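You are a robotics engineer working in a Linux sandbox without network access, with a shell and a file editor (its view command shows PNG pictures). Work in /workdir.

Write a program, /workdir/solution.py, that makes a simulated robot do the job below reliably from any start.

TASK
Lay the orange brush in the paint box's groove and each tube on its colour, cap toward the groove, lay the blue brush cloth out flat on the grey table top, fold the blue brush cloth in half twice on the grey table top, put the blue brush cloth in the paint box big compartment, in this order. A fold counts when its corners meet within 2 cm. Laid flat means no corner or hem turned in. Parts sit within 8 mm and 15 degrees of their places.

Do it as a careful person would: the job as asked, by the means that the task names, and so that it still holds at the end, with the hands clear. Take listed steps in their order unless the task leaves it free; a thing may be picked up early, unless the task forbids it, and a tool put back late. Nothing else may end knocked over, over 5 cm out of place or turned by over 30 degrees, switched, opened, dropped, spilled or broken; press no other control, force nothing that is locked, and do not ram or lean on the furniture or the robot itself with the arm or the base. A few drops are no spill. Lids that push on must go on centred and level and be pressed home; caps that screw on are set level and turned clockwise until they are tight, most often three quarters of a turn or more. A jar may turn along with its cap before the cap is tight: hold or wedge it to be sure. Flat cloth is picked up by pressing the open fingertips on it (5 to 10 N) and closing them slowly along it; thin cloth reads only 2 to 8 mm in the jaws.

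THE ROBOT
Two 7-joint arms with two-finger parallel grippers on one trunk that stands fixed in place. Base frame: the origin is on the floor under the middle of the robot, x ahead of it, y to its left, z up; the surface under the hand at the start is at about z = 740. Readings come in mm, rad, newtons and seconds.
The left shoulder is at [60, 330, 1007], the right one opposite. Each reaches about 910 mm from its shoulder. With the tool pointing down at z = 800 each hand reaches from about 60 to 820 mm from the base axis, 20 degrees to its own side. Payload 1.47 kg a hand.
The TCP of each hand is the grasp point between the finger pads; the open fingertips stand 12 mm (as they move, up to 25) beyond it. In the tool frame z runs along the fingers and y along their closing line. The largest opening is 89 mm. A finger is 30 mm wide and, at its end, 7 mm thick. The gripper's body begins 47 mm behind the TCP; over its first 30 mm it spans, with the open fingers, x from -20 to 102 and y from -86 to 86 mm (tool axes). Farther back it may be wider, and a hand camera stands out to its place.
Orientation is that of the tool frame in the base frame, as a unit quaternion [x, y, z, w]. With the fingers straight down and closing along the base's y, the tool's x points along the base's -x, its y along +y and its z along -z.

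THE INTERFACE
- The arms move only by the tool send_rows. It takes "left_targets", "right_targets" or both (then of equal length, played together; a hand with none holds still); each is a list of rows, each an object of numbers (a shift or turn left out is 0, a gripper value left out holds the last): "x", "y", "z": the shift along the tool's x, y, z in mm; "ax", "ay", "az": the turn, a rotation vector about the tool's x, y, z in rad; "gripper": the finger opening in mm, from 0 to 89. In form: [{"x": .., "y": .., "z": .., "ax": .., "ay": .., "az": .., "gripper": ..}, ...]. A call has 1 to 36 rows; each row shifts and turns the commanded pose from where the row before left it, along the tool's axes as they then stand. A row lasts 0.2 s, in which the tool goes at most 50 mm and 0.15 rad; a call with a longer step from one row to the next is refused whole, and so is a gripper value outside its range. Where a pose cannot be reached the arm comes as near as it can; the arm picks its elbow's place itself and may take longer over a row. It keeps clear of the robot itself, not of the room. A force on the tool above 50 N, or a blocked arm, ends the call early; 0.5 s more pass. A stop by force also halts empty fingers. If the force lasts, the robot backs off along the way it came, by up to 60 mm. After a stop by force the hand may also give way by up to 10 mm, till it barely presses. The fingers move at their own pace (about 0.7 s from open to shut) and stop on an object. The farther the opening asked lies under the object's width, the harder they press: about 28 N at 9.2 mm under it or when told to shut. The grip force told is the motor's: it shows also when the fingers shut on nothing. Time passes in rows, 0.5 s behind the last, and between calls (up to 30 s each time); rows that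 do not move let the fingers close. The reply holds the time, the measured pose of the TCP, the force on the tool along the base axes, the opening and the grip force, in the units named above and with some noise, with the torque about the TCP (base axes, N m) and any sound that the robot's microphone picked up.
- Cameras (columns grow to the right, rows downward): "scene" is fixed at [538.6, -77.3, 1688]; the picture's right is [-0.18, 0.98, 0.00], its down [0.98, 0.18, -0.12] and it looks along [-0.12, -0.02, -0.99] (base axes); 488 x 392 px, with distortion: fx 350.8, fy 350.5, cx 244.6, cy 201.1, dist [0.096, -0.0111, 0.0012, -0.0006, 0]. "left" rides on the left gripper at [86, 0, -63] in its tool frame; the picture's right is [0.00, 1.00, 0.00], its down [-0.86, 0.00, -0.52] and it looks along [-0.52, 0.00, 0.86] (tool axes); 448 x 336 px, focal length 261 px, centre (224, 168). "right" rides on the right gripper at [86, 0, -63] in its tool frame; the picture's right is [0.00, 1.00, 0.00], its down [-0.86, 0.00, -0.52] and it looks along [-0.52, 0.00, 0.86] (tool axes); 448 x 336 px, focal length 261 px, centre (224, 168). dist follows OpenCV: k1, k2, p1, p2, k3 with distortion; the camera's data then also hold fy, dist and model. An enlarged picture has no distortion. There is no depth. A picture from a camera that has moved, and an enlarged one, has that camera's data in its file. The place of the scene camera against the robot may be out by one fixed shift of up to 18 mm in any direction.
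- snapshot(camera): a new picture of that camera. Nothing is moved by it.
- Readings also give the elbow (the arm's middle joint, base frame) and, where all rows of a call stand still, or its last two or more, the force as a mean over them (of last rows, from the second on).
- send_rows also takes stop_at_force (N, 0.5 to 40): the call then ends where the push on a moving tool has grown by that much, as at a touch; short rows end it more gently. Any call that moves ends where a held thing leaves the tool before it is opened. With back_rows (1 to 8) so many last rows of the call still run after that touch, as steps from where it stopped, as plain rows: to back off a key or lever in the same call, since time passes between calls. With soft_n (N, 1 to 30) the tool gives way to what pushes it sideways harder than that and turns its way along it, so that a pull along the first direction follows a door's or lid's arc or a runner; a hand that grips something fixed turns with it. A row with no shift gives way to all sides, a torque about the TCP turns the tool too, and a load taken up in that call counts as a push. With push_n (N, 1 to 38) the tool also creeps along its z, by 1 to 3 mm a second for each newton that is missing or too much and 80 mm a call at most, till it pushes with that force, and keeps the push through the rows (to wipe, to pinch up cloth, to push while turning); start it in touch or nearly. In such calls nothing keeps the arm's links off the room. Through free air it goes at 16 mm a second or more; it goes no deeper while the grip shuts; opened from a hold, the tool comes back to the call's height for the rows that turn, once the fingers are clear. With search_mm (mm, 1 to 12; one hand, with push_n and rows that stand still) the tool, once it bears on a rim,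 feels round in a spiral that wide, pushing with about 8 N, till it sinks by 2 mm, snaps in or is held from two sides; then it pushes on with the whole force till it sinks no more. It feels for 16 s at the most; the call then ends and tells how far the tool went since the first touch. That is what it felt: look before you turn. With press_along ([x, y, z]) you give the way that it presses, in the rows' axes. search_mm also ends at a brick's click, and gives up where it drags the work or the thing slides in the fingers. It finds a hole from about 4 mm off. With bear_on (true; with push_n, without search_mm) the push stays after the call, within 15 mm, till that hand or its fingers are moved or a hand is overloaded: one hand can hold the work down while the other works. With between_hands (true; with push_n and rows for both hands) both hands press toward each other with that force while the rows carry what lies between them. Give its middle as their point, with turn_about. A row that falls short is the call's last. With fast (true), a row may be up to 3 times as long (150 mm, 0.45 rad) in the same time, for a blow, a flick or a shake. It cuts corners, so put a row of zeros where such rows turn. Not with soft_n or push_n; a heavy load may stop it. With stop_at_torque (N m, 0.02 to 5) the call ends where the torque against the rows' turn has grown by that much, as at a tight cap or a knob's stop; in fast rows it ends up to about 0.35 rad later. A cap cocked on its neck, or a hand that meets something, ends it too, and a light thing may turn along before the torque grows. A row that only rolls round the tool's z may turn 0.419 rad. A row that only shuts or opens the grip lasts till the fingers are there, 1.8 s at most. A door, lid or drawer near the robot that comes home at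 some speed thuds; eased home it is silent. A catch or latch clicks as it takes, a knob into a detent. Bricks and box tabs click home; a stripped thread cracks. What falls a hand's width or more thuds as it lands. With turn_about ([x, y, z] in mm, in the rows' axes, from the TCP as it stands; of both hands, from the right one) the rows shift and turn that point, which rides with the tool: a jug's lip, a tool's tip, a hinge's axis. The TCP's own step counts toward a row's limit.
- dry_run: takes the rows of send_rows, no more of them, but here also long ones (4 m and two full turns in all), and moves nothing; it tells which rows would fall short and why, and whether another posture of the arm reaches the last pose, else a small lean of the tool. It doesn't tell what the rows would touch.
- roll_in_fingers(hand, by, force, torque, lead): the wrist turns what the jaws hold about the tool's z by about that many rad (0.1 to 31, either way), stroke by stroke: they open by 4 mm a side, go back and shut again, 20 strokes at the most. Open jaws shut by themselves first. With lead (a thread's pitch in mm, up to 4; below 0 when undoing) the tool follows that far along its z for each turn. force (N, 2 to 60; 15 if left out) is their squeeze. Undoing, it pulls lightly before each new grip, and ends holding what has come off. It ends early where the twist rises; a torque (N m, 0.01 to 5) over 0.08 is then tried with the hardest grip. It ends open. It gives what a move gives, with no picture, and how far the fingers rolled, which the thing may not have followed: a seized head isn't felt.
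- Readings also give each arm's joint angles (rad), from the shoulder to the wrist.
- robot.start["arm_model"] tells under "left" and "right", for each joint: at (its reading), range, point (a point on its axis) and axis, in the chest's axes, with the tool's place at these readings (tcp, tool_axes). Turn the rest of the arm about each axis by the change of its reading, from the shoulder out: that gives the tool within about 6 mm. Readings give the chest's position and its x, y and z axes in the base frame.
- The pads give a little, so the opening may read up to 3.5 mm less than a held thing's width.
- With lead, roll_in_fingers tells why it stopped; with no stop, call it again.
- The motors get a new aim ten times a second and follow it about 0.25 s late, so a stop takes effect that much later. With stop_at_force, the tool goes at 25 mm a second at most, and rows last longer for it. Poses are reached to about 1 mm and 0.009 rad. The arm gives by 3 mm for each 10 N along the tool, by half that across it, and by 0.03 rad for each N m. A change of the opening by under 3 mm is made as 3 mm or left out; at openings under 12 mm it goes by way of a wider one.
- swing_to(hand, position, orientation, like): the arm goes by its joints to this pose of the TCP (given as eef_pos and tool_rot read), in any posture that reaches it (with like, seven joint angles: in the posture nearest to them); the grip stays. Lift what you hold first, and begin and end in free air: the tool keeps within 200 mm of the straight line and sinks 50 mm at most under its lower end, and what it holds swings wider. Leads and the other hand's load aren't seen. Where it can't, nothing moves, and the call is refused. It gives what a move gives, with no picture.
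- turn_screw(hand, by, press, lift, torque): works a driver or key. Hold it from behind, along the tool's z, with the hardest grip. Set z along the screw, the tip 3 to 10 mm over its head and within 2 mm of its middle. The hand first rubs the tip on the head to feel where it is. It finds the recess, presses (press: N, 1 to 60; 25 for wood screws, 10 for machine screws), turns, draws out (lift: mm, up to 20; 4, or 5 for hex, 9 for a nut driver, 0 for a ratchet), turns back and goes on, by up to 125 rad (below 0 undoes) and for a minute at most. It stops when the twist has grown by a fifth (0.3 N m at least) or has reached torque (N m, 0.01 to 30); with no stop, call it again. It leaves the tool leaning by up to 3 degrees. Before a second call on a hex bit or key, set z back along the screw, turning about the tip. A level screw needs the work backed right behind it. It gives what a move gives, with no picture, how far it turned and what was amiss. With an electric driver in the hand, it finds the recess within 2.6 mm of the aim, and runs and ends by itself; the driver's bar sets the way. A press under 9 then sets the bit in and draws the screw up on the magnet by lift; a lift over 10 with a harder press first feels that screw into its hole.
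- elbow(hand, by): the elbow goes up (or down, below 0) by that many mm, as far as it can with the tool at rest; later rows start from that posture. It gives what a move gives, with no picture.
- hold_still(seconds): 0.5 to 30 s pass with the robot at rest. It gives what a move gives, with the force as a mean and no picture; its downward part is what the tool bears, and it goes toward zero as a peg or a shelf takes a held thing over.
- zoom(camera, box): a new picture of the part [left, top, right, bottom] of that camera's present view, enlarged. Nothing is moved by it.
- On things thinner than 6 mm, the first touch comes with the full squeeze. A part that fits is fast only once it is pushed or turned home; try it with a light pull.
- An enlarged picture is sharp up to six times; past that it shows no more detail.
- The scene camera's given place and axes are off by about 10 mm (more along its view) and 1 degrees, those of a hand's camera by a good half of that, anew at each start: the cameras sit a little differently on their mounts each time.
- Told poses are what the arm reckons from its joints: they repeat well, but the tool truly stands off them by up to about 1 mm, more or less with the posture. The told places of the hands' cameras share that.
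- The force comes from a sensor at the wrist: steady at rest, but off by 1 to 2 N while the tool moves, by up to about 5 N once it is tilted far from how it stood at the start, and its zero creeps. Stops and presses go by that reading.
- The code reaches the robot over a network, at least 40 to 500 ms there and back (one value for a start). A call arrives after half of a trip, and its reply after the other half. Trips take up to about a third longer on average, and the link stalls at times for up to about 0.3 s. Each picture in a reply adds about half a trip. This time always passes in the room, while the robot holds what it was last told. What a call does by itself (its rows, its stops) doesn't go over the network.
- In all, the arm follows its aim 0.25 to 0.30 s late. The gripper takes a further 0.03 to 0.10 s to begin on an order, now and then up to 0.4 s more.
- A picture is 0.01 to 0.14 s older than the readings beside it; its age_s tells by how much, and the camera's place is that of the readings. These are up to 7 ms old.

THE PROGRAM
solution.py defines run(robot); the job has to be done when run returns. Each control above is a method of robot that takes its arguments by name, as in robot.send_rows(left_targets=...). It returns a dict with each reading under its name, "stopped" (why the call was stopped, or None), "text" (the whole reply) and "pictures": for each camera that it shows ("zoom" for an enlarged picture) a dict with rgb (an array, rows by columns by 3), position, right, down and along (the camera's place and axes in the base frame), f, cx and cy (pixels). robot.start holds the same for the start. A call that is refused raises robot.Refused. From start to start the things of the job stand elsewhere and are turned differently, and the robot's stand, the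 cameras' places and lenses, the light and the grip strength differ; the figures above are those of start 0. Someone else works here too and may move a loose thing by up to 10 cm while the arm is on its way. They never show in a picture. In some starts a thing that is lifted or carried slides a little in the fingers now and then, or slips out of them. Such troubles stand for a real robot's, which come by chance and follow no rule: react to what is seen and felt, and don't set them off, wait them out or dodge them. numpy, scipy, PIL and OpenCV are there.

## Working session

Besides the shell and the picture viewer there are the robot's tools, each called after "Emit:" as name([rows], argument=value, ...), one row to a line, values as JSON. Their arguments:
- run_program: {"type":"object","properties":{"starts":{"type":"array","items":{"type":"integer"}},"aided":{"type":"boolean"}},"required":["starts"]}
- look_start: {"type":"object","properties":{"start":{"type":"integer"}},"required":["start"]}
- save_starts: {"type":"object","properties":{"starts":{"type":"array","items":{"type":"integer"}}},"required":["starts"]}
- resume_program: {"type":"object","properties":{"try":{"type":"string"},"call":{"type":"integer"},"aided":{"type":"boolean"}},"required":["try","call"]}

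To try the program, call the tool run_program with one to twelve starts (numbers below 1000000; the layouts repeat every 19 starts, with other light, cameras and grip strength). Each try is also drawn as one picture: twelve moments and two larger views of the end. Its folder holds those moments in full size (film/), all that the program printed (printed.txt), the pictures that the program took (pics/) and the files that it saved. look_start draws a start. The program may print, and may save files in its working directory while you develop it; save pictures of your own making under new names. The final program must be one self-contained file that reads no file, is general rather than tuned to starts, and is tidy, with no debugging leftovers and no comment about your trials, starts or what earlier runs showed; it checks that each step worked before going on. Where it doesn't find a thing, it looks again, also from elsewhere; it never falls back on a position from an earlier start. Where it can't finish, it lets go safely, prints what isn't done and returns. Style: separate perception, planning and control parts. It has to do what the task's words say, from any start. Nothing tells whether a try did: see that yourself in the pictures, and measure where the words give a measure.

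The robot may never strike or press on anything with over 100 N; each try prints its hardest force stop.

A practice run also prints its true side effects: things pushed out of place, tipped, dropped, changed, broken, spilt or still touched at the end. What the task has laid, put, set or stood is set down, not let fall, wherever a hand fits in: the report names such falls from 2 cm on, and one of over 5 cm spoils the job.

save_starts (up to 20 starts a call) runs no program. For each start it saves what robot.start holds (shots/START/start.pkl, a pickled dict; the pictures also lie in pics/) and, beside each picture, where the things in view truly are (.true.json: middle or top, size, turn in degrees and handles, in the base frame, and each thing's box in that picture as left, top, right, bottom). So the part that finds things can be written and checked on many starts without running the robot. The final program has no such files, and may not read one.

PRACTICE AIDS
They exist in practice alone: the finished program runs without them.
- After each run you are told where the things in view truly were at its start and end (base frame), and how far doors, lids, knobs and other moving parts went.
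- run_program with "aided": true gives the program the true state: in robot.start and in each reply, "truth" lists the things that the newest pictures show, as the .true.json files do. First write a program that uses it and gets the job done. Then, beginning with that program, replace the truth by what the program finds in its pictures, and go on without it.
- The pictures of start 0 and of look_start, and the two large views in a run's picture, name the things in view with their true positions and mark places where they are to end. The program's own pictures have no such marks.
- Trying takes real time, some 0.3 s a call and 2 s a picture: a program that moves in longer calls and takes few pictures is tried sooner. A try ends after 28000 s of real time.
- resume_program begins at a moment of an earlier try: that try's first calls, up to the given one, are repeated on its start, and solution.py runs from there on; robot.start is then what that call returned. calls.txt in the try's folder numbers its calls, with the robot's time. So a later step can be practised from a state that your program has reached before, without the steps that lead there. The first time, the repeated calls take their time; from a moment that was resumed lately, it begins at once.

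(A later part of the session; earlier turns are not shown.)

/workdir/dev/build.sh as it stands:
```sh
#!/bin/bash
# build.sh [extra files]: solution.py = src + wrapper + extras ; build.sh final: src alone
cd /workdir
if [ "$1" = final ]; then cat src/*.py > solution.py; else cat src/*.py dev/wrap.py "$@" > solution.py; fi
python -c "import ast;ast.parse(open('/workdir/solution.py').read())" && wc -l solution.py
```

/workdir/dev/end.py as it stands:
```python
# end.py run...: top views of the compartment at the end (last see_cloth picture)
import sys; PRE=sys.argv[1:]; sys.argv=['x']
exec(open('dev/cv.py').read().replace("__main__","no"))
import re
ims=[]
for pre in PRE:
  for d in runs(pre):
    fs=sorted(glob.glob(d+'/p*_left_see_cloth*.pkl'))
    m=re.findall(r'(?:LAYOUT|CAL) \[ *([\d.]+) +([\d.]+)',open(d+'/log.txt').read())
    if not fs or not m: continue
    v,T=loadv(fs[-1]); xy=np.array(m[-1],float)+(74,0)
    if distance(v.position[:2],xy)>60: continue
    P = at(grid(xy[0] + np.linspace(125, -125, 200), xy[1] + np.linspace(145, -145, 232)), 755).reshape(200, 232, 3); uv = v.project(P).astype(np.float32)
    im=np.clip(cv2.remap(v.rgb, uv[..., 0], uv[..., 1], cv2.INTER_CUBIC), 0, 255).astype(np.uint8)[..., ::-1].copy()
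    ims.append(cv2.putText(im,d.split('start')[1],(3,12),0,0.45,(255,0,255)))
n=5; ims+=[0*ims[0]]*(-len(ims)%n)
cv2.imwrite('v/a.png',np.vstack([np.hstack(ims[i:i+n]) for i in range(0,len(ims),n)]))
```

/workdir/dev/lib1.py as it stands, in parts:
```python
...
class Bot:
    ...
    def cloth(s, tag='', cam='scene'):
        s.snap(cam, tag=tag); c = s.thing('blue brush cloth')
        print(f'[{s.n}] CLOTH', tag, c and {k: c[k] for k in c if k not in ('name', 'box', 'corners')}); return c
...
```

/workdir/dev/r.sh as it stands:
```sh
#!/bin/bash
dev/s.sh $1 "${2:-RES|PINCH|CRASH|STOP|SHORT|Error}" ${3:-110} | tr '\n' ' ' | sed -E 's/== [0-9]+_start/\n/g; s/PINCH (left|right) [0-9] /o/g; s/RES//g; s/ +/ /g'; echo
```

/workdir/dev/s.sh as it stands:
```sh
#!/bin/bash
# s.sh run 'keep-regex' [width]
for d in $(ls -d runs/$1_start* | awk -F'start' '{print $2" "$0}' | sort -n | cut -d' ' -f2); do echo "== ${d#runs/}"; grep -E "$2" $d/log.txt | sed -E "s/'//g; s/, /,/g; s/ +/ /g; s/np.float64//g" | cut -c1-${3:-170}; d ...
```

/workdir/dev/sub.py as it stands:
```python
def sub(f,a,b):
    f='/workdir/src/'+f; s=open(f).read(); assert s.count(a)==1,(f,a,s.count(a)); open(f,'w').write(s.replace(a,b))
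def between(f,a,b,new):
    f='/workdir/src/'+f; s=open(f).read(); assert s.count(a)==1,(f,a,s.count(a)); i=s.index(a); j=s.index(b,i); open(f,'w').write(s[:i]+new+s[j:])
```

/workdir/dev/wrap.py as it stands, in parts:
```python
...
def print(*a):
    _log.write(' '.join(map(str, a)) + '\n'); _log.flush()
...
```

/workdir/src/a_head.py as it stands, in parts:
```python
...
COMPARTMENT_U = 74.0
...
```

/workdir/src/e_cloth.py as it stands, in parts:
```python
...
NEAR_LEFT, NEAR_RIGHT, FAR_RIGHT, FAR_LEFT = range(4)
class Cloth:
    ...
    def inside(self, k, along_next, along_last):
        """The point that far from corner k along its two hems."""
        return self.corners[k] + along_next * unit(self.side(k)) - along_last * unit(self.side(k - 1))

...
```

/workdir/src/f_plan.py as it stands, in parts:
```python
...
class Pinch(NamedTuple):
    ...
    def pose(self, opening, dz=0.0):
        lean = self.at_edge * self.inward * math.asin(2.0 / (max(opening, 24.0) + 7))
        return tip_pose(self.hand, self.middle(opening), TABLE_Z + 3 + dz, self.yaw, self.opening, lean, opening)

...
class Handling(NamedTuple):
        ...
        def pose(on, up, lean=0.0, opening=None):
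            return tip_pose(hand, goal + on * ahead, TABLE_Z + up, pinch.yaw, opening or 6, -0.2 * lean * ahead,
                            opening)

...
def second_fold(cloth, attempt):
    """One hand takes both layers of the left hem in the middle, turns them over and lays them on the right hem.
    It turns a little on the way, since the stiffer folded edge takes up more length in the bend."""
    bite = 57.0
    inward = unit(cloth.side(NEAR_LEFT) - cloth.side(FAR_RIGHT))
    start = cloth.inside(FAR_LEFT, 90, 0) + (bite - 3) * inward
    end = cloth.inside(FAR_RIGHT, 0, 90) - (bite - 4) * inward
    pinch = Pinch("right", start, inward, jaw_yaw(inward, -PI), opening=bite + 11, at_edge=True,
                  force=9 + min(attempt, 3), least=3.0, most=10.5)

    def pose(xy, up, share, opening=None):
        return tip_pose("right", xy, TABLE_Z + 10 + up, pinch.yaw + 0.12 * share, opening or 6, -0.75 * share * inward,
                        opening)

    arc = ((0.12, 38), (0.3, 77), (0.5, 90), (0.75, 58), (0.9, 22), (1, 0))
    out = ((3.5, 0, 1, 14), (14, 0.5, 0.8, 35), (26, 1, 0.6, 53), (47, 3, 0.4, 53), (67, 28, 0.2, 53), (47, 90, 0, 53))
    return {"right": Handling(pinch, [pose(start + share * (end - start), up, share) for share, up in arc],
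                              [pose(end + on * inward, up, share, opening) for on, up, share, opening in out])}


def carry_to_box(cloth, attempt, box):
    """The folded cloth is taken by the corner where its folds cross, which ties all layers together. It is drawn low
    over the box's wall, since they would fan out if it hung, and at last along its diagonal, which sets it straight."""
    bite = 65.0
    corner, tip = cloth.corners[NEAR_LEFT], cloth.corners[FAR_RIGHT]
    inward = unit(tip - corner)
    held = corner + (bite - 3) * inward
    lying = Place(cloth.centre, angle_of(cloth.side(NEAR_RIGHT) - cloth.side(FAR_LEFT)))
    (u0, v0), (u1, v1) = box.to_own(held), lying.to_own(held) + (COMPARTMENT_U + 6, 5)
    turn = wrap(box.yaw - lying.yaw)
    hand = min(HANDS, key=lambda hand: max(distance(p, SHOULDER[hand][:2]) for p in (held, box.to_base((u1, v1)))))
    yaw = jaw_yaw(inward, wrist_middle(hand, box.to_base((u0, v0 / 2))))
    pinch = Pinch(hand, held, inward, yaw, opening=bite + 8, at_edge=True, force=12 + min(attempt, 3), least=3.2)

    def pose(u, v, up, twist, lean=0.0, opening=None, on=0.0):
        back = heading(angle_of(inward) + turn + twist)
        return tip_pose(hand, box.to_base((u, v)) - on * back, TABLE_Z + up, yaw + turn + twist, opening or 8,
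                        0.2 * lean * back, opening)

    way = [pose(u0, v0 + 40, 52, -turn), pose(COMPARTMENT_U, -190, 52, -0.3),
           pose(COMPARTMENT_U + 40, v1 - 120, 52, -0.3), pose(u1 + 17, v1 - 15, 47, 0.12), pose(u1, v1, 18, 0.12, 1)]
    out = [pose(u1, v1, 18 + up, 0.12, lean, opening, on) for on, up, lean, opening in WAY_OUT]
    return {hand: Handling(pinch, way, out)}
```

View /workdir/v/a.png

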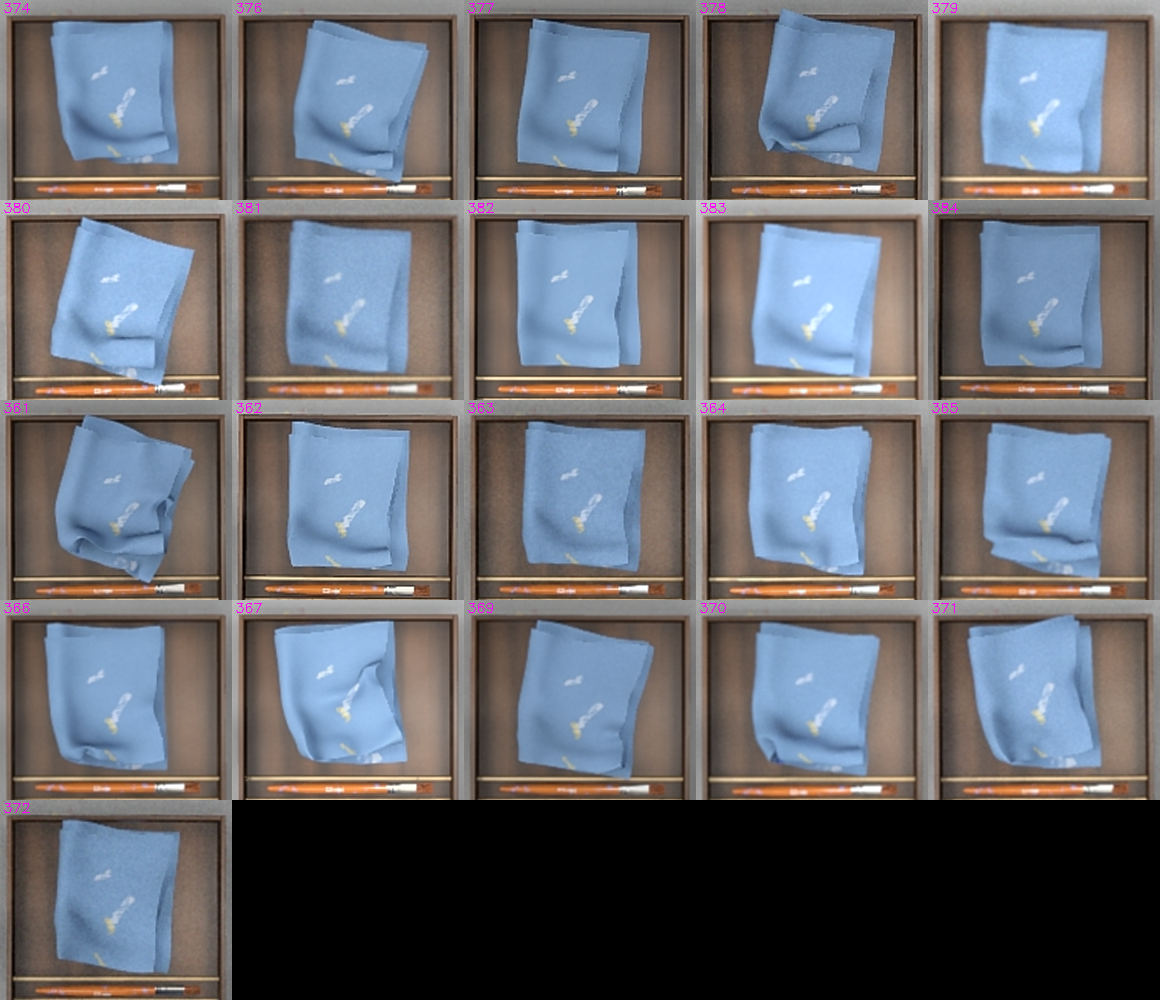

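```bash
cd /workdir && ls runs/078_start378 | grep -v pkl; cat > dev/ba.py <<'E'
# ba.py runs: layers' corners before and after the carry (aided logs)
import sys,glob,re,ast,numpy as np
rows=[]
for pre in sys.argv[1:]:
  for d in sorted(glob.glob(f'runs/{pre}*')):
    try: L=open(d+'/log.txt').read().split('\n')
    except: continue
    T=[np.array(ast.literal_eval(re.match(r'TRUE +(\[\[.*?\]\])',l)[1])) for l in L if l.startswith('TRUE')]
    F=[C for C in T if np.ptp(C[:,:2],axis=0).max()<60]
    B=[C for C in F if C[:,1].mean()<-100]; A=[C for C in F if C[:,1].mean()>-100]
    if not A or not B: continue
    b,a=B[-1],A[-1]; o=np.argsort(b[:,2],kind='stable'); f=lambda C:' '.join(','.join(map(str,p-C[o[0]])) for p in C[o[1:]])
    m=lambda C:round(max(np.linalg.norm(p-q) for p in C for q in C))
    print(d[5:], f(b), m(b),' -> ',f(a), m(a))
E
python dev/ba.py 03 04 05 06 07 | tail -24
```

```text
calls.txt
film
film.png
log.txt
pics
printed.txt
solution.py
039_start16 1,0,2 0,-2,3 7,4,6 10  ->  -1,2,2 -7,6,3 -2,9,6 11
039_start18 4,-1,2 0,-3,3 5,5,7 10  ->  0,-2,2 -4,-3,3 2,9,5 14
039_start3 2,0,2 3,-5,3 8,2,6 10  ->  -1,2,2 0,-3,3 0,5,5 8
039_start4 2,0,2 0,-3,3 6,5,6 10  ->  0,0,2 0,-2,3 11,4,5 13
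039_start5 2,2,1 -3,-6,2 2,2,5 10  ->  -1,1,2 -8,2,3 -5,7,5 10
039_start7 2,3,1 1,-2,3 5,6,6 10  ->  -1,4,2 -6,5,3 -2,9,6 11
040_start13 2,-2,2 -1,-9,2 5,-2,6 10  ->  -1,-1,1 -6,-7,3 -1,-1,5 10
040_start14 3,0,2 -3,-5,3 3,1,6 9  ->  -2,0,2 -11,0,3 -9,4,5 11
040_start15 1,-3,2 -1,-10,3 5,-4,7 10  ->  -3,-1,1 -4,-8,3 -9,0,5 10
040_start3 1,1,1 -4,-8,3 -1,-2,6 10  ->  -3,5,2 -3,13,3 -1,18,5 19
040_start6 2,1,1 -2,-2,3 4,5,6 10  ->  -1,1,2 -7,3,3 -3,10,5 12
042_start3 1,1,1 -4,-8,3 -1,-2,6 10  ->  -4,2,2 -5,9,3 -6,11,5 13
044_start314 3,-2,2 5,-4,3 10,1,6 12  ->  -1,0,1 -1,0,3 -8,5,5 11
044_start315 1,-1,2 -3,-11,3 0,-2,4 12  ->  -2,3,2 -6,-4,3 -7,0,5 9
044_start316 1,-1,2 -1,-13,3 3,-3,5 13  ->  -3,4,2 -5,-7,3 0,7,5 15
044_start317 2,-2,2 0,-9,3 3,-4,8 9  ->  -1,-1,1 -6,-5,3 0,1,6 9
044_start318 1,0,2 -3,-7,3 2,-1,7 9  ->  1,2,1 0,0,3 6,5,5 9
044_start319 2,-2,2 -1,-5,3 6,1,7 10  ->  0,-3,2 -2,-4,3 6,3,5 11
044_start320 1,-1,2 -5,-7,3 -2,-2,7 9  ->  -2,-2,0 -4,-7,-1 -1,1,6 11
044_start321 2,-1,2 0,-6,3 6,1,6 10  ->  -3,1,2 -5,2,3 -7,6,5 10
044_start322 2,-1,2 3,-6,3 9,-1,4 10  ->  -3,2,2 -5,0,3 -1,3,5 6
044_start323 3,0,2 6,-5,3 10,0,7 12  ->  -3,1,2 -5,-4,3 -1,6,6 11
046_start314 3,-2,2 5,-4,3 10,1,6 12  ->  -12,7,2 -11,4,3 -8,5,5 14
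047_start314 3,-2,2 5,-4,3 10,1,6 12  ->  0,25,2 -4,31,11 -6,30,13 33
```

```bash
cd /workdir && python - <<'E'
exec(open('/workdir/dev/sub.py').read())
sub('f_plan.py','''end = cloth.inside(FAR_RIGHT, 0, 90) - (bite - 4) * inward''','''end = cloth.inside(FAR_RIGHT, 0, 90) - (bite - 7) * inward''')
sub('f_plan.py','''(COMPARTMENT_U + 6, 5)''','''(COMPARTMENT_U + 4, 5)''')
sub('f_plan.py','''47, 0.12), pose(u1, v1, 18, 0.12, 1)]''','''47, 0.17), pose(u1, v1, 18, 0.17, 1)]''')
sub('f_plan.py','''18 + up, 0.12, lean''','''18 + up, 0.17, lean''')
E
dev/build.sh
```

```text
1777 solution.py
```

Emit:
run_program(starts=[385,386,387,388,389,390,391,392,393,394,395,396])

```text
start 385: the program ran to its end; ended at 510 s after 192 calls; force stops 0; side effects: none; picture: runs/087_start385/film.png
truly, at the start (base frame, mm): white small tube middle [548.0, 246.0, 754.0], turned -90.0 degrees; yellow small tube middle [444.0, 114.0, 754.0], turned 90.0 degrees; red small tube middle [548.0, 114.0, 754.0], turned 90.0 degrees; green small tube middle [444.0, 246.0, 754.0], turned -90.0 degrees; blue small tube middle [496.0, 114.0, 754.0], turned 90.0 degrees; black small tube middle [496.0, 246.0, 754.0], turned -90.0 degrees; orange brush middle [589.0, 180.0, 752.0], turned -90.0 degrees; blue brush cloth middle [746.0, 185.0, 745.0], its own corners [[542.0, 306.0, 762.0], [589.0, 16.0, 757.0], [943.0, 65.0, 741.0], [894.0, 364.0, 741.0]], 100% lying open; grey table top top [572.0, -270.0, 740.0], turned 90.0 degrees; paint box big compartment top [512.0, 180.0, 746.0], turned -90.0 degrees; paint box middle [438.0, 180.0, 753.0], turned -90.0 degrees; canvas key middle [389.0, 419.0, 759.0], turned -180.0 degrees; canvas key middle [441.0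, 419.0, 759.0], turned -180.0 degrees; canvas key middle [337.0, 419.0, 759.0], turned -180.0 degrees; canvas key middle [493.0, 419.0, 759.0], turned -180.0 degrees; key rest middle [415.0, 455.0, 748.0], turned -90.0 degrees
truly, at the end (base frame, mm): white small tube middle [324.0, 284.0, 754.0], turned -5.0 degrees; yellow small tube middle [324.0, 241.0, 754.0], turned -3.0 degrees; red small tube middle [323.0, 201.0, 754.0], turned 0.0 degrees; green small tube middle [323.0, 161.0, 754.0], turned 2.0 degrees; blue small tube middle [324.0, 117.0, 754.0], turned 3.0 degrees; black small tube middle [323.0, 74.0, 754.0], turned 5.0 degrees; orange brush middle [397.0, 177.0, 752.0], turned -90.0 degrees; blue brush cloth middle [516.0, 185.0, 751.0], its own corners [[596.0, 120.0, 754.0], [608.0, 112.0, 747.0], [607.0, 112.0, 749.0], [593.0, 115.0, 751.0]], 27% lying open; grey table top top [572.0, -270.0, 740.0], turned 90.0 degrees; paint box big compartment top [512.0, 180.0, 746.0], turned -90.0 degrees; canvas key middle [337.0, 499.0, 759.0], turned 180.0 degrees; canvas key middle [389.0, 499.0, 759.0], turned 180.0 degrees; folded t-shirt middle [385.0, -693.0, 771.0], turned -89.0 degrees; canvas key middle [441.0, 499.0, 759.0], turned 180.0 degrees; canvas key middle [337.0, 419.0, 759.0], turned -180.0 degrees; canvas key middle [389.0, 419.0, 759.0], turned -180.0 degrees

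start 386: the program ran to its end; ended at 669 s after 255 calls; force stops 0; side effects: none; picture: runs/087_start386/film.png
truly, at the start (base frame, mm): white small tube middle [548.0, 246.0, 754.0], turned -90.0 degrees; yellow small tube middle [444.0, 114.0, 754.0], turned 90.0 degrees; red small tube middle [548.0, 114.0, 754.0], turned 90.0 degrees; green small tube middle [444.0, 246.0, 754.0], turned -90.0 degrees; blue small tube middle [496.0, 114.0, 754.0], turned 90.0 degrees; black small tube middle [496.0, 246.0, 754.0], turned -90.0 degrees; blue brush cloth middle [738.0, 120.0, 745.0], its own corners [[575.0, 291.0, 748.0], [542.0, 3.0, 741.0], [900.0, -44.0, 741.0], [925.0, 257.0, 741.0]], 100% lying open; grey table top top [573.0, -270.0, 740.0], turned 90.0 degrees; paint box big compartment top [512.0, 180.0, 746.0], turned -90.0 degrees; canvas key middle [441.0, 419.0, 759.0], turned -180.0 degrees; canvas key middle [389.0, 419.0, 759.0], turned -180.0 degrees; canvas key middle [493.0, 419.0, 759.0], turned -180.0 degrees; canvas key middle [337.0, 419.0, 759.0], turned -180.0 degrees; paint box middle [438.0, 180.0, 753.0], turned -90.0 degrees; key rest middle [415.0, 455.0, 748.0], turned -90.0 degrees; canvas key middle [441.0, 499.0, 759.0], turned 180.0 degrees
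truly, at the end (base frame, mm): white small tube middle [325.0, 285.0, 754.0], turned -5.0 degrees; yellow small tube middle [325.0, 244.0, 754.0], turned -1.0 degrees; red small tube middle [325.0, 200.0, 754.0], turned 0.0 degrees; green small tube middle [324.0, 158.0, 754.0], turned 1.0 degrees; blue small tube middle [326.0, 113.0, 754.0], turned -1.0 degrees; black small tube middle [325.0, 74.0, 754.0], turned 5.0 degrees; orange brush middle [398.0, 177.0, 752.0], turned -90.0 degrees; blue brush cloth middle [510.0, 173.0, 752.0], its own corners [[578.0, 91.0, 752.0], [581.0, 85.0, 747.0], [576.0, 86.0, 749.0], [574.0, 82.0, 750.0]], 26% lying open; grey table top top [573.0, -270.0, 740.0], turned 90.0 degrees; paint box big compartment top [512.0, 180.0, 746.0], turned -90.0 degrees; canvas key middle [337.0, 499.0, 759.0], turned 180.0 degrees; canvas key middle [389.0, 499.0, 759.0], turned 180.0 degrees; folded t-shirt middle [385.0, -693.0, 771.0], turned -89.0 degrees; canvas key middle [441.0, 499.0, 759.0], turned 180.0 degrees; canvas key middle [337.0, 419.0, 759.0], turned -180.0 degrees; canvas key middle [389.0, 419.0, 759.0], turned -180.0 degrees

start 387: the program ran to its end; ended at 515 s after 186 calls; force stops 0; side effects: none; picture: runs/087_start387/film.png
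truly, at the start (base frame, mm): white small tube middle [548.0, 246.0, 754.0], turned -90.0 degrees; yellow small tube middle [444.0, 114.0, 754.0], turned 90.0 degrees; red small tube middle [548.0, 114.0, 754.0], turned 90.0 degrees; green small tube middle [444.0, 246.0, 754.0], turned -90.0 degrees; blue small tube middle [496.0, 114.0, 754.0], turned 90.0 degrees; black small tube middle [496.0, 246.0, 754.0], turned -90.0 degrees; orange brush middle [589.0, 180.0, 752.0], turned -90.0 degrees; blue brush cloth middle [762.0, 202.0, 745.0], its own corners [[553.0, 308.0, 766.0], [617.0, 20.0, 754.0], [949.0, 104.0, 762.0], [902.0, 383.0, 741.0]], 98% lying open; grey table top top [572.0, -270.0, 740.0], turned 90.0 degrees; paint box big compartment top [512.0, 180.0, 746.0], turned -90.0 degrees; canvas key middle [493.0, 419.0, 759.0], turned -180.0 degrees; canvas key middle [441.0, 419.0, 759.0], turned -180.0 degrees; canvas key middle [389.0, 419.0, 759.0], turned -180.0 degrees; key rest middle [415.0, 455.0, 748.0], turned -90.0 degrees; canvas key middle [493.0, 499.0, 759.0], turned 180.0 degrees; canvas key middle [441.0, 499.0, 759.0], turned 180.0 degrees
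truly, at the end (base frame, mm): white small tube middle [328.0, 285.0, 754.0], turned -4.0 degrees; yellow small tube middle [324.0, 245.0, 754.0], turned 1.0 degrees; red small tube middle [323.0, 201.0, 754.0], turned 1.0 degrees; green small tube middle [326.0, 157.0, 754.0], turned -1.0 degrees; blue small tube middle [323.0, 113.0, 754.0], turned -1.0 degrees; black small tube middle [326.0, 75.0, 754.0], turned 6.0 degrees; orange brush middle [395.0, 176.0, 752.0], turned -90.0 degrees; blue brush cloth middle [516.0, 187.0, 752.0], its own corners [[603.0, 127.0, 752.0], [608.0, 122.0, 747.0], [607.0, 122.0, 749.0], [601.0, 118.0, 751.0]], 27% lying open; grey table top top [572.0, -270.0, 740.0], turned 90.0 degrees; paint box big compartment top [512.0, 180.0, 746.0], turned -90.0 degrees; canvas key middle [337.0, 499.0, 759.0], turned 180.0 degrees; canvas key middle [389.0, 499.0, 759.0], turned 180.0 degrees; canvas key middle [441.0, 499.0, 759.0], turned 180.0 degrees; folded t-shirt middle [385.0, -693.0, 771.0], turned -89.0 degrees; canvas key middle [337.0, 419.0, 759.0], turned -180.0 degrees; canvas key middle [389.0, 419.0, 759.0], turned -180.0 degrees

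start 388: the program ran to its end; ended at 507 s after 189 calls; force stops 0; side effects: none; picture: runs/087_start388/film.png
truly, at the start (base frame, mm): white small tube middle [548.0, 296.0, 754.0], turned -90.0 degrees; yellow small tube middle [444.0, 164.0, 754.0], turned 90.0 degrees; red small tube middle [548.0, 165.0, 754.0], turned 90.0 degrees; green small tube middle [444.0, 296.0, 754.0], turned -90.0 degrees; blue small tube middle [496.0, 164.0, 754.0], turned 90.0 degrees; black small tube middle [496.0, 296.0, 754.0], turned -90.0 degrees; orange brush middle [589.0, 231.0, 752.0], turned -90.0 degrees; blue brush cloth middle [721.0, 164.0, 746.0], its own corners [[532.0, 304.0, 771.0], [544.0, 17.0, 741.0], [907.0, 26.0, 741.0], [884.0, 328.0, 741.0]], 100% lying open; grey table top top [573.0, -220.0, 740.0], turned 90.0 degrees; paint box big compartment top [512.0, 230.0, 746.0], turned -90.0 degrees; canvas key middle [441.0, 469.0, 759.0], turned -180.0 degrees; canvas key middle [493.0, 469.0, 759.0], turned -180.0 degrees; canvas key middle [389.0, 469.0, 759.0], turned -180.0 degrees; canvas key middle [441.0, 549.0, 759.0], turned -180.0 degrees; key rest middle [415.0, 505.0, 748.0], turned -90.0 degrees; canvas key middle [493.0, 549.0, 759.0], turned -180.0 degrees
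truly, at the end (base frame, mm): white small tube middle [326.0, 335.0, 754.0], turned -2.0 degrees; yellow small tube middle [323.0, 293.0, 754.0], turned -1.0 degrees; red small tube middle [322.0, 251.0, 754.0], turned 0.0 degrees; green small tube middle [324.0, 208.0, 754.0], turned 1.0 degrees; blue small tube middle [324.0, 164.0, 754.0], turned 0.0 degrees; black small tube middle [324.0, 125.0, 754.0], turned 4.0 degrees; orange brush middle [397.0, 226.0, 752.0], turned -89.0 degrees; blue brush cloth middle [516.0, 235.0, 751.0], its own corners [[596.0, 165.0, 753.0], [602.0, 159.0, 747.0], [602.0, 159.0, 749.0], [592.0, 163.0, 750.0]], 26% lying open; grey table top top [573.0, -220.0, 740.0], turned 90.0 degrees; paint box big compartment top [512.0, 230.0, 746.0], turned -90.0 degrees; canvas key middle [337.0, 549.0, 759.0], turned -180.0 degrees; canvas key middle [389.0, 549.0, 759.0], turned -180.0 degrees; folded t-shirt middle [385.0, -643.0, 771.0], turned -89.0 degrees; canvas key middle [337.0, 469.0, 759.0], turned -180.0 degrees; canvas key middle [389.0, 469.0, 759.0], turned -180.0 degrees; canvas key middle [441.0, 549.0, 759.0], turned -180.0 degrees

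start 389: the program ran to its end; ended at 498 s after 179 calls; force stops 0; side effects: none; picture: runs/087_start389/film.png
truly, at the start (base frame, mm): white small tube middle [548.0, 246.0, 754.0], turned -90.0 degrees; yellow small tube middle [444.0, 114.0, 754.0], turned 90.0 degrees; red small tube middle [548.0, 115.0, 754.0], turned 90.0 degrees; green small tube middle [444.0, 246.0, 754.0], turned -90.0 degrees; blue small tube middle [496.0, 114.0, 754.0], turned 90.0 degrees; black small tube middle [496.0, 246.0, 754.0], turned -90.0 degrees; blue brush cloth middle [726.0, 151.0, 746.0], its own corners [[528.0, 278.0, 756.0], [560.0, -6.0, 741.0], [920.0, 25.0, 741.0], [879.0, 325.0, 741.0]], 100% lying open; grey table top top [573.0, -270.0, 740.0], turned 90.0 degrees; paint box big compartment top [512.0, 180.0, 746.0], turned -90.0 degrees; paint box middle [438.0, 180.0, 753.0], turned -90.0 degrees; canvas key middle [389.0, 419.0, 759.0], turned -180.0 degrees; canvas key middle [441.0, 419.0, 759.0], turned -180.0 degrees; canvas key middle [337.0, 419.0, 759.0], turned -180.0 degrees; canvas key middle [493.0, 419.0, 759.0], turned -180.0 degrees; key rest middle [415.0, 455.0, 748.0], turned -90.0 degrees; canvas key middle [389.0, 499.0, 759.0], turned -180.0 degrees
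truly, at the end (base frame, mm): white small tube middle [326.0, 285.0, 754.0], turned -3.0 degrees; yellow small tube middle [323.0, 245.0, 754.0], turned 0.0 degrees; red small tube middle [325.0, 203.0, 754.0], turned 0.0 degrees; green small tube middle [324.0, 159.0, 754.0], turned -1.0 degrees; blue small tube middle [325.0, 117.0, 754.0], turned 3.0 degrees; black small tube middle [325.0, 75.0, 754.0], turned 6.0 degrees; orange brush middle [398.0, 178.0, 752.0], turned -90.0 degrees; blue brush cloth middle [517.0, 188.0, 751.0], its own corners [[600.0, 124.0, 754.0], [609.0, 118.0, 747.0], [609.0, 118.0, 749.0], [596.0, 120.0, 750.0]], 28% lying open; grey table top top [573.0, -270.0, 740.0], turned 90.0 degrees; paint box big compartment top [512.0, 180.0, 746.0], turned -90.0 degrees; canvas key middle [337.0, 499.0, 759.0], turned -180.0 degrees; canvas key middle [389.0, 499.0, 759.0], turned -180.0 degrees; canvas key middle [441.0, 499.0, 759.0], turned -180.0 degrees; folded t-shirt middle [385.0, -693.0, 771.0], turned -89.0 degrees; canvas key middle [337.0, 419.0, 759.0], turned -180.0 degrees; canvas key middle [389.0, 419.0, 759.0], turned -180.0 degrees

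start 390: the program ran to its end; ended at 520 s after 187 calls; force stops 0; side effects: none; picture: runs/087_start390/film.png
truly, at the start (base frame, mm): white small tube middle [548.0, 246.0, 754.0], turned -90.0 degrees; yellow small tube middle [444.0, 114.0, 754.0], turned 90.0 degrees; red small tube middle [548.0, 114.0, 754.0], turned 90.0 degrees; green small tube middle [444.0, 246.0, 754.0], turned -90.0 degrees; blue small tube middle [496.0, 114.0, 754.0], turned 90.0 degrees; black small tube middle [496.0, 246.0, 754.0], turned -90.0 degrees; orange brush middle [589.0, 180.0, 752.0], turned -90.0 degrees; blue brush cloth middle [764.0, 137.0, 744.0], its own corners [[617.0, 311.0, 760.0], [573.0, 24.0, 748.0], [930.0, -21.0, 741.0], [923.0, 273.0, 741.0]], 94% lying open; grey table top top [573.0, -270.0, 740.0], turned 90.0 degrees; paint box big compartment top [512.0, 180.0, 746.0], turned -90.0 degrees; paint box middle [438.0, 180.0, 753.0], turned -90.0 degrees; canvas key middle [389.0, 419.0, 759.0], turned -180.0 degrees; canvas key middle [337.0, 419.0, 759.0], turned -180.0 degrees; canvas key middle [441.0, 419.0, 759.0], turned -180.0 degrees; canvas key middle [493.0, 419.0, 759.0], turned -180.0 degrees; key rest middle [415.0, 455.0, 748.0], turned -90.0 degrees
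truly, at the end (base frame, mm): white small tube middle [324.0, 288.0, 754.0], turned -5.0 degrees; yellow small tube middle [325.0, 248.0, 754.0], turned 1.0 degrees; red small tube middle [324.0, 203.0, 754.0], turned -1.0 degrees; green small tube middle [322.0, 159.0, 754.0], turned -1.0 degrees; blue small tube middle [324.0, 115.0, 754.0], turned -2.0 degrees; black small tube middle [323.0, 77.0, 754.0], turned 3.0 degrees; orange brush middle [394.0, 181.0, 752.0], turned -90.0 degrees; blue brush cloth middle [518.0, 188.0, 752.0], its own corners [[608.0, 130.0, 753.0], [609.0, 121.0, 747.0], [609.0, 121.0, 749.0], [603.0, 124.0, 750.0]], 26% lying open; grey table top top [573.0, -270.0, 740.0], turned 90.0 degrees; paint box big compartment top [512.0, 181.0, 746.0], turned -90.0 degrees; canvas key middle [337.0, 499.0, 759.0], turned 180.0 degrees; canvas key middle [389.0, 499.0, 759.0], turned 180.0 degrees; canvas key middle [441.0, 499.0, 759.0], turned 180.0 degrees; folded t-shirt middle [385.0, -693.0, 771.0], turned -89.0 degrees; canvas key middle [337.0, 419.0, 759.0], turned -180.0 degrees; canvas key middle [389.0, 419.0, 759.0], turned -180.0 degrees

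start 391: the program ran to its end; ended at 679 s after 268 calls; force stops 0; side effects: none; picture: runs/087_start391/film.png
truly, at the start (base frame, mm): white small tube middle [548.0, 246.0, 754.0], turned -90.0 degrees; yellow small tube middle [444.0, 114.0, 754.0], turned 90.0 degrees; red small tube middle [548.0, 114.0, 754.0], turned 90.0 degrees; green small tube middle [444.0, 246.0, 754.0], turned -90.0 degrees; blue small tube middle [496.0, 114.0, 754.0], turned 90.0 degrees; black small tube middle [496.0, 246.0, 754.0], turned -90.0 degrees; orange brush middle [589.0, 180.0, 752.0], turned -90.0 degrees; blue brush cloth middle [758.0, 188.0, 745.0], its own corners [[555.0, 304.0, 762.0], [613.0, 12.0, 763.0], [921.0, 68.0, 741.0], [907.0, 365.0, 741.0]], 96% lying open; grey table top top [573.0, -270.0, 740.0], turned 90.0 degrees; paint box big compartment top [512.0, 180.0, 746.0], turned -90.0 degrees; paint box middle [438.0, 180.0, 753.0], turned -90.0 degrees; canvas key middle [389.0, 419.0, 759.0], turned -180.0 degrees; canvas key middle [441.0, 419.0, 759.0], turned -180.0 degrees; canvas key middle [337.0, 419.0, 759.0], turned -180.0 degrees; canvas key middle [493.0, 419.0, 759.0], turned -180.0 degrees; key rest middle [415.0, 455.0, 748.0], turned -90.0 degrees
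truly, at the end (base frame, mm): white small tube middle [324.0, 289.0, 754.0], turned 0.0 degrees; yellow small tube middle [325.0, 244.0, 754.0], turned 0.0 degrees; red small tube middle [325.0, 202.0, 754.0], turned 1.0 degrees; green small tube middle [323.0, 162.0, 754.0], turned 3.0 degrees; blue small tube middle [324.0, 118.0, 754.0], turned 3.0 degrees; black small tube middle [323.0, 76.0, 754.0], turned 6.0 degrees; orange brush middle [397.0, 176.0, 752.0], turned -90.0 degrees; blue brush cloth middle [513.0, 184.0, 751.0], its own corners [[597.0, 112.0, 752.0], [595.0, 110.0, 747.0], [593.0, 112.0, 749.0], [590.0, 104.0, 750.0]], 28% lying open; grey table top top [573.0, -270.0, 740.0], turned 90.0 degrees; paint box big compartment top [512.0, 180.0, 746.0], turned -90.0 degrees; canvas key middle [337.0, 499.0, 759.0], turned 180.0 degrees; canvas key middle [389.0, 499.0, 759.0], turned 180.0 degrees; folded t-shirt middle [385.0, -693.0, 771.0], turned -89.0 degrees; canvas key middle [441.0, 499.0, 759.0], turned 180.0 degrees; canvas key middle [337.0, 419.0, 759.0], turned -180.0 degrees; canvas key middle [389.0, 419.0, 759.0], turned -180.0 degrees

start 392: the program ran to its end; ended at 512 s after 184 calls; force stops 0; side effects: none; picture: runs/087_start392/film.png
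truly, at the start (base frame, mm): white small tube middle [548.0, 246.0, 754.0], turned -90.0 degrees; yellow small tube middle [444.0, 114.0, 754.0], turned 90.0 degrees; red small tube middle [548.0, 115.0, 754.0], turned 90.0 degrees; green small tube middle [444.0, 246.0, 754.0], turned -90.0 degrees; blue small tube middle [496.0, 114.0, 754.0], turned 90.0 degrees; black small tube middle [496.0, 246.0, 754.0], turned -90.0 degrees; blue brush cloth middle [730.0, 127.0, 746.0], its own corners [[560.0, 292.0, 754.0], [538.0, 4.0, 741.0], [897.0, -32.0, 741.0], [912.0, 270.0, 741.0]], 100% lying open; grey table top top [573.0, -270.0, 740.0], turned 90.0 degrees; paint box big compartment top [512.0, 180.0, 746.0], turned -90.0 degrees; canvas key middle [441.0, 419.0, 759.0], turned -180.0 degrees; canvas key middle [389.0, 419.0, 759.0], turned -180.0 degrees; canvas key middle [493.0, 419.0, 759.0], turned -180.0 degrees; canvas key middle [337.0, 419.0, 759.0], turned -180.0 degrees; key rest middle [415.0, 455.0, 748.0], turned -90.0 degrees; canvas key middle [441.0, 499.0, 759.0], turned -180.0 degrees; canvas key middle [389.0, 499.0, 759.0], turned -180.0 degrees
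truly, at the end (base frame, mm): white small tube middle [325.0, 286.0, 754.0], turned -5.0 degrees; yellow small tube middle [323.0, 244.0, 754.0], turned -1.0 degrees; red small tube middle [325.0, 203.0, 754.0], turned 1.0 degrees; green small tube middle [324.0, 160.0, 754.0], turned 0.0 degrees; blue small tube middle [323.0, 119.0, 754.0], turned 4.0 degrees; black small tube middle [324.0, 78.0, 754.0], turned 6.0 degrees; orange brush middle [398.0, 179.0, 752.0], turned -90.0 degrees; blue brush cloth middle [516.0, 184.0, 753.0], its own corners [[600.0, 115.0, 753.0], [596.0, 106.0, 747.0], [597.0, 106.0, 748.0], [591.0, 111.0, 750.0]], 25% lying open; grey table top top [573.0, -270.0, 740.0], turned 90.0 degrees; paint box big compartment top [512.0, 181.0, 746.0], turned -90.0 degrees; canvas key middle [337.0, 499.0, 759.0], turned -180.0 degrees; canvas key middle [389.0, 499.0, 759.0], turned -180.0 degrees; canvas key middle [441.0, 499.0, 759.0], turned -180.0 degrees; folded t-shirt middle [385.0, -693.0, 771.0], turned -89.0 degrees; canvas key middle [337.0, 419.0, 759.0], turned -180.0 degrees; canvas key middle [389.0, 419.0, 759.0], turned -180.0 degrees

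start 393: the program ran to its end; ended at 472 s after 187 calls; force stops 0; side effects: none; picture: runs/087_start393/film.png
truly, at the start (base frame, mm): white small tube middle [548.0, 246.0, 754.0], turned -90.0 degrees; yellow small tube middle [444.0, 114.0, 754.0], turned 90.0 degrees; red small tube middle [548.0, 115.0, 754.0], turned 90.0 degrees; green small tube middle [444.0, 246.0, 754.0], turned -90.0 degrees; blue small tube middle [496.0, 114.0, 754.0], turned 90.0 degrees; black small tube middle [496.0, 246.0, 754.0], turned -90.0 degrees; blue brush cloth middle [715.0, 199.0, 747.0], its own corners [[534.0, 343.0, 739.0], [535.0, 58.0, 749.0], [889.0, 47.0, 741.0], [891.0, 349.0, 741.0]], 100% lying open; grey table top top [573.0, -270.0, 740.0], turned 90.0 degrees; paint box big compartment top [512.0, 180.0, 746.0], turned -90.0 degrees; paint box middle [438.0, 180.0, 753.0], turned -90.0 degrees; canvas key middle [389.0, 419.0, 759.0], turned -180.0 degrees; canvas key middle [441.0, 419.0, 759.0], turned -180.0 degrees; canvas key middle [337.0, 419.0, 759.0], turned -180.0 degrees; canvas key middle [493.0, 419.0, 759.0], turned -180.0 degrees; key rest middle [415.0, 455.0, 748.0], turned -90.0 degrees; canvas key middle [389.0, 499.0, 759.0], turned -180.0 degrees
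truly, at the end (base frame, mm): white small tube middle [322.0, 284.0, 754.0], turned -5.0 degrees; yellow small tube middle [325.0, 242.0, 754.0], turned 0.0 degrees; red small tube middle [325.0, 202.0, 754.0], turned 1.0 degrees; green small tube middle [324.0, 156.0, 754.0], turned 0.0 degrees; blue small tube middle [327.0, 113.0, 754.0], turned 0.0 degrees; black small tube middle [326.0, 73.0, 754.0], turned 4.0 degrees; orange brush middle [398.0, 176.0, 752.0], turned -90.0 degrees; blue brush cloth middle [515.0, 183.0, 752.0], its own corners [[602.0, 118.0, 752.0], [601.0, 115.0, 747.0], [601.0, 115.0, 749.0], [601.0, 113.0, 750.0]], 27% lying open; grey table top top [573.0, -270.0, 740.0], turned 90.0 degrees; paint box big compartment top [512.0, 179.0, 746.0], turned -90.0 degrees; canvas key middle [337.0, 499.0, 759.0], turned -180.0 degrees; canvas key middle [389.0, 499.0, 759.0], turned -180.0 degrees; folded t-shirt middle [385.0, -693.0, 771.0], turned -89.0 degrees; canvas key middle [441.0, 499.0, 759.0], turned -180.0 degrees; canvas key middle [337.0, 419.0, 759.0], turned -180.0 degrees; canvas key middle [389.0, 419.0, 759.0], turned -180.0 degrees

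start 394: the program ran to its end; ended at 468 s after 189 calls; force stops 0; side effects: none; picture: runs/087_start394/film.png
truly, at the start (base frame, mm): white small tube middle [548.0, 246.0, 754.0], turned -90.0 degrees; yellow small tube middle [444.0, 114.0, 754.0], turned 90.0 degrees; red small tube middle [548.0, 114.0, 754.0], turned 90.0 degrees; green small tube middle [444.0, 246.0, 754.0], turned -90.0 degrees; blue small tube middle [496.0, 114.0, 754.0], turned 90.0 degrees; black small tube middle [496.0, 246.0, 754.0], turned -90.0 degrees; blue brush cloth middle [734.0, 163.0, 746.0], its own corners [[571.0, 338.0, 769.0], [539.0, 44.0, 770.0], [892.0, -7.0, 741.0], [925.0, 294.0, 741.0]], 100% lying open; grey table top top [572.0, -270.0, 740.0], turned 90.0 degrees; paint box big compartment top [512.0, 180.0, 746.0], turned -90.0 degrees; paint box middle [438.0, 180.0, 753.0], turned -90.0 degrees; canvas key middle [389.0, 419.0, 759.0], turned -180.0 degrees; canvas key middle [441.0, 419.0, 759.0], turned -180.0 degrees; canvas key middle [337.0, 419.0, 759.0], turned -180.0 degrees; canvas key middle [493.0, 419.0, 759.0], turned -180.0 degrees; key rest middle [415.0, 455.0, 748.0], turned -90.0 degrees; canvas key middle [389.0, 499.0, 759.0], turned 180.0 degrees
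truly, at the end (base frame, mm): white small tube middle [327.0, 285.0, 754.0], turned -5.0 degrees; yellow small tube middle [324.0, 243.0, 754.0], turned -1.0 degrees; red small tube middle [321.0, 203.0, 754.0], turned 0.0 degrees; green small tube middle [325.0, 158.0, 754.0], turned -2.0 degrees; blue small tube middle [324.0, 114.0, 754.0], turned -2.0 degrees; black small tube middle [326.0, 76.0, 754.0], turned 6.0 degrees; orange brush middle [399.0, 176.0, 752.0], turned -90.0 degrees; blue brush cloth middle [517.0, 182.0, 751.0], its own corners [[600.0, 115.0, 752.0], [604.0, 108.0, 747.0], [603.0, 109.0, 749.0], [597.0, 108.0, 751.0]], 26% lying open; grey table top top [572.0, -270.0, 740.0], turned 90.0 degrees; paint box big compartment top [512.0, 181.0, 746.0], turned -90.0 degrees; canvas key middle [337.0, 499.0, 759.0], turned 180.0 degrees; canvas key middle [389.0, 499.0, 759.0], turned 180.0 degrees; folded t-shirt middle [385.0, -693.0, 771.0], turned -89.0 degrees; canvas key middle [441.0, 499.0, 759.0], turned 180.0 degrees; canvas key middle [337.0, 419.0, 759.0], turned -180.0 degrees; canvas key middle [389.0, 419.0, 759.0], turned -180.0 degrees

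start 395: the program ran to its end; ended at 546 s after 223 calls; force stops 0; side effects: none; picture: runs/087_start395/film.png
truly, at the start (base frame, mm): white small tube middle [548.0, 246.0, 754.0], turned -90.0 degrees; yellow small tube middle [444.0, 114.0, 754.0], turned 90.0 degrees; red small tube middle [548.0, 114.0, 754.0], turned 90.0 degrees; green small tube middle [444.0, 246.0, 754.0], turned -90.0 degrees; blue small tube middle [496.0, 114.0, 754.0], turned 90.0 degrees; black small tube middle [496.0, 246.0, 754.0], turned -90.0 degrees; orange brush middle [589.0, 180.0, 752.0], turned -90.0 degrees; blue brush cloth middle [751.0, 107.0, 744.0], its own corners [[572.0, 260.0, 750.0], [567.0, -32.0, 741.0], [931.0, -40.0, 741.0], [923.0, 263.0, 741.0]], 100% lying open; grey table top top [572.0, -270.0, 740.0], turned 90.0 degrees; paint box big compartment top [512.0, 180.0, 746.0], turned -90.0 degrees; paint box middle [438.0, 180.0, 753.0], turned -90.0 degrees; canvas key middle [493.0, 419.0, 759.0], turned -180.0 degrees; canvas key middle [441.0, 419.0, 759.0], turned -180.0 degrees; canvas key middle [389.0, 419.0, 759.0], turned -180.0 degrees; key rest middle [415.0, 455.0, 748.0], turned -90.0 degrees; canvas key middle [493.0, 499.0, 759.0], turned 180.0 degrees
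truly, at the end (base frame, mm): white small tube middle [325.0, 285.0, 754.0], turned -4.0 degrees; yellow small tube middle [325.0, 245.0, 754.0], turned 0.0 degrees; red small tube middle [325.0, 201.0, 754.0], turned 0.0 degrees; green small tube middle [323.0, 160.0, 754.0], turned 1.0 degrees; blue small tube middle [324.0, 113.0, 754.0], turned 0.0 degrees; black small tube middle [322.0, 75.0, 754.0], turned 6.0 degrees; orange brush middle [398.0, 178.0, 752.0], turned -90.0 degrees; blue brush cloth middle [507.0, 154.0, 753.0], its own corners [[542.0, 62.0, 753.0], [567.0, 57.0, 747.0], [555.0, 57.0, 749.0], [556.0, 53.0, 750.0]], 26% lying open; grey table top top [572.0, -270.0, 740.0], turned 90.0 degrees; paint box big compartment top [512.0, 180.0, 746.0], turned -90.0 degrees; canvas key middle [337.0, 499.0, 759.0], turned 180.0 degrees; canvas key middle [389.0, 499.0, 759.0], turned 180.0 degrees; canvas key middle [441.0, 499.0, 759.0], turned 180.0 degrees; folded t-shirt middle [385.0, -693.0, 771.0], turned -89.0 degrees; canvas key middle [337.0, 419.0, 759.0], turned -180.0 degrees; canvas key middle [389.0, 419.0, 759.0], turned -180.0 degrees

start 396: the program ran to its end; ended at 502 s after 212 calls; force stops 0; side effects: none; picture: runs/087_start396/film.png
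truly, at the start (base frame, mm): white small tube middle [548.0, 296.0, 754.0], turned -90.0 degrees; yellow small tube middle [444.0, 164.0, 754.0], turned 90.0 degrees; red small tube middle [548.0, 164.0, 754.0], turned 90.0 degrees; green small tube middle [444.0, 296.0, 754.0], turned -90.0 degrees; blue small tube middle [496.0, 164.0, 754.0], turned 90.0 degrees; black small tube middle [496.0, 296.0, 754.0], turned -90.0 degrees; orange brush middle [589.0, 230.0, 752.0], turned -90.0 degrees; blue brush cloth middle [749.0, 227.0, 745.0], its own corners [[552.0, 357.0, 766.0], [586.0, 65.0, 754.0], [941.0, 98.0, 741.0], [905.0, 398.0, 741.0]], 100% lying open; grey table top top [572.0, -220.0, 740.0], turned 90.0 degrees; paint box big compartment top [512.0, 230.0, 746.0], turned -90.0 degrees; canvas key middle [493.0, 469.0, 759.0], turned -180.0 degrees; canvas key middle [441.0, 469.0, 759.0], turned -180.0 degrees; canvas key middle [493.0, 549.0, 759.0], turned 180.0 degrees; canvas key middle [441.0, 549.0, 759.0], turned 180.0 degrees; key rest middle [415.0, 505.0, 748.0], turned -90.0 degrees; paint box middle [438.0, 230.0, 753.0], turned -90.0 degrees
truly, at the end (base frame, mm): white small tube middle [324.0, 335.0, 754.0], turned -4.0 degrees; yellow small tube middle [325.0, 293.0, 754.0], turned 0.0 degrees; red small tube middle [325.0, 251.0, 754.0], turned 0.0 degrees; green small tube middle [324.0, 208.0, 754.0], turned 0.0 degrees; blue small tube middle [326.0, 162.0, 754.0], turned -3.0 degrees; black small tube middle [323.0, 125.0, 754.0], turned 5.0 degrees; orange brush middle [398.0, 227.0, 752.0], turned -90.0 degrees; blue brush cloth middle [511.0, 236.0, 751.0], its own corners [[596.0, 172.0, 753.0], [602.0, 165.0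, 747.0], [599.0, 166.0, 749.0], [591.0, 167.0, 750.0]], 27% lying open; grey table top top [572.0, -220.0, 740.0], turned 90.0 degrees; paint box big compartment top [512.0, 230.0, 746.0], turned -90.0 degrees; canvas key middle [337.0, 549.0, 759.0], turned 180.0 degrees; canvas key middle [389.0, 549.0, 759.0], turned 180.0 degrees; folded t-shirt middle [385.0, -643.0, 771.0], turned -89.0 degrees; canvas key middle [389.0, 469.0, 759.0], turned -180.0 degrees; canvas key middle [441.0, 549.0, 759.0], turned 180.0 degrees; folded t-shirt middle [393.0, -638.0, 750.0], turned -91.0 degrees
```

```bash
cd /workdir && dev/r.sh 087 'PINCH|NOTE|CRASH|Stopped|STOP|Done'; python dev/end.py 087 && echo ok
```

```text
385 STOP stopped in row 6 (left hand): the force on the tool changed by as much as was asked; the commanded pose o2.9 True o2.9 True o6.4 True o4.1 True Done. 
386 STOP stopped in row 6 (left hand): the force on the tool changed by as much as was asked; the commanded pose o2.3 True o2.3 True NOTE lopsided left o2.3 True o2.3 True NOTE lopsided left o2.3 True o2.3 True o5.9 True o3.6 True Done. 
387 o2.3 True o2.3 True o6.0 True o3.6 True Done. 
388 o2.3 True o2.3 True o5.9 True o4.3 True Done. 
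389 STOP stopped in row 6 (left hand): the force on the tool changed by as much as was asked; the commanded pose o2.6 True o2.6 True o6.1 True o3.8 True Done. 
390 NOTE not still there right o2.3 True o2.3 True o6.3 True o4.0 True Done. 
391 STOP stopped in row 6 (left hand): the force on the tool changed by as much as was asked; the commanded pose STOP stopped in row 3 (left hand): the held thing left the tool; the commanded pose is now the measured one o2.4 True o2.4 True NOTE lopsided left o2.4 True o2.4 True NOTE lopsided left o2.4 True o2.4 True o6.0 True o4.3 True Done. 
392 STOP stopped in row 6 (left hand): the force on the tool changed by as much as was asked; the commanded pose o2.8 True o2.5 True o5.9 True o3.9 True Done. 
393 STOP stopped in row 6 (left hand): the force on the tool changed by as much as was asked; the commanded pose o2.4 True o2.4 True o6.0 True o4.4 True Done. 
394 NOTE not still there left o2.4 True o2.4 True o6.4 True o4.0 True Done. 
395 o2.4 True o2.4 True NOTE lopsided left o12.3 True o2.7 True o3.3 True o4.5 True Done. 
396 STOP stopped in row 3 (left hand): the held thing left the tool; the commanded pose is now the measured one STOP stopped in row 3 (left hand): the held thing left the tool; the commanded pose is now the measured one STOP stopped in row 10 (left hand): the held thing left the tool; the commanded pose is now the measured one o2.4 True o2.4 True o6.8 True o3.6 True Done. 
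ok
```

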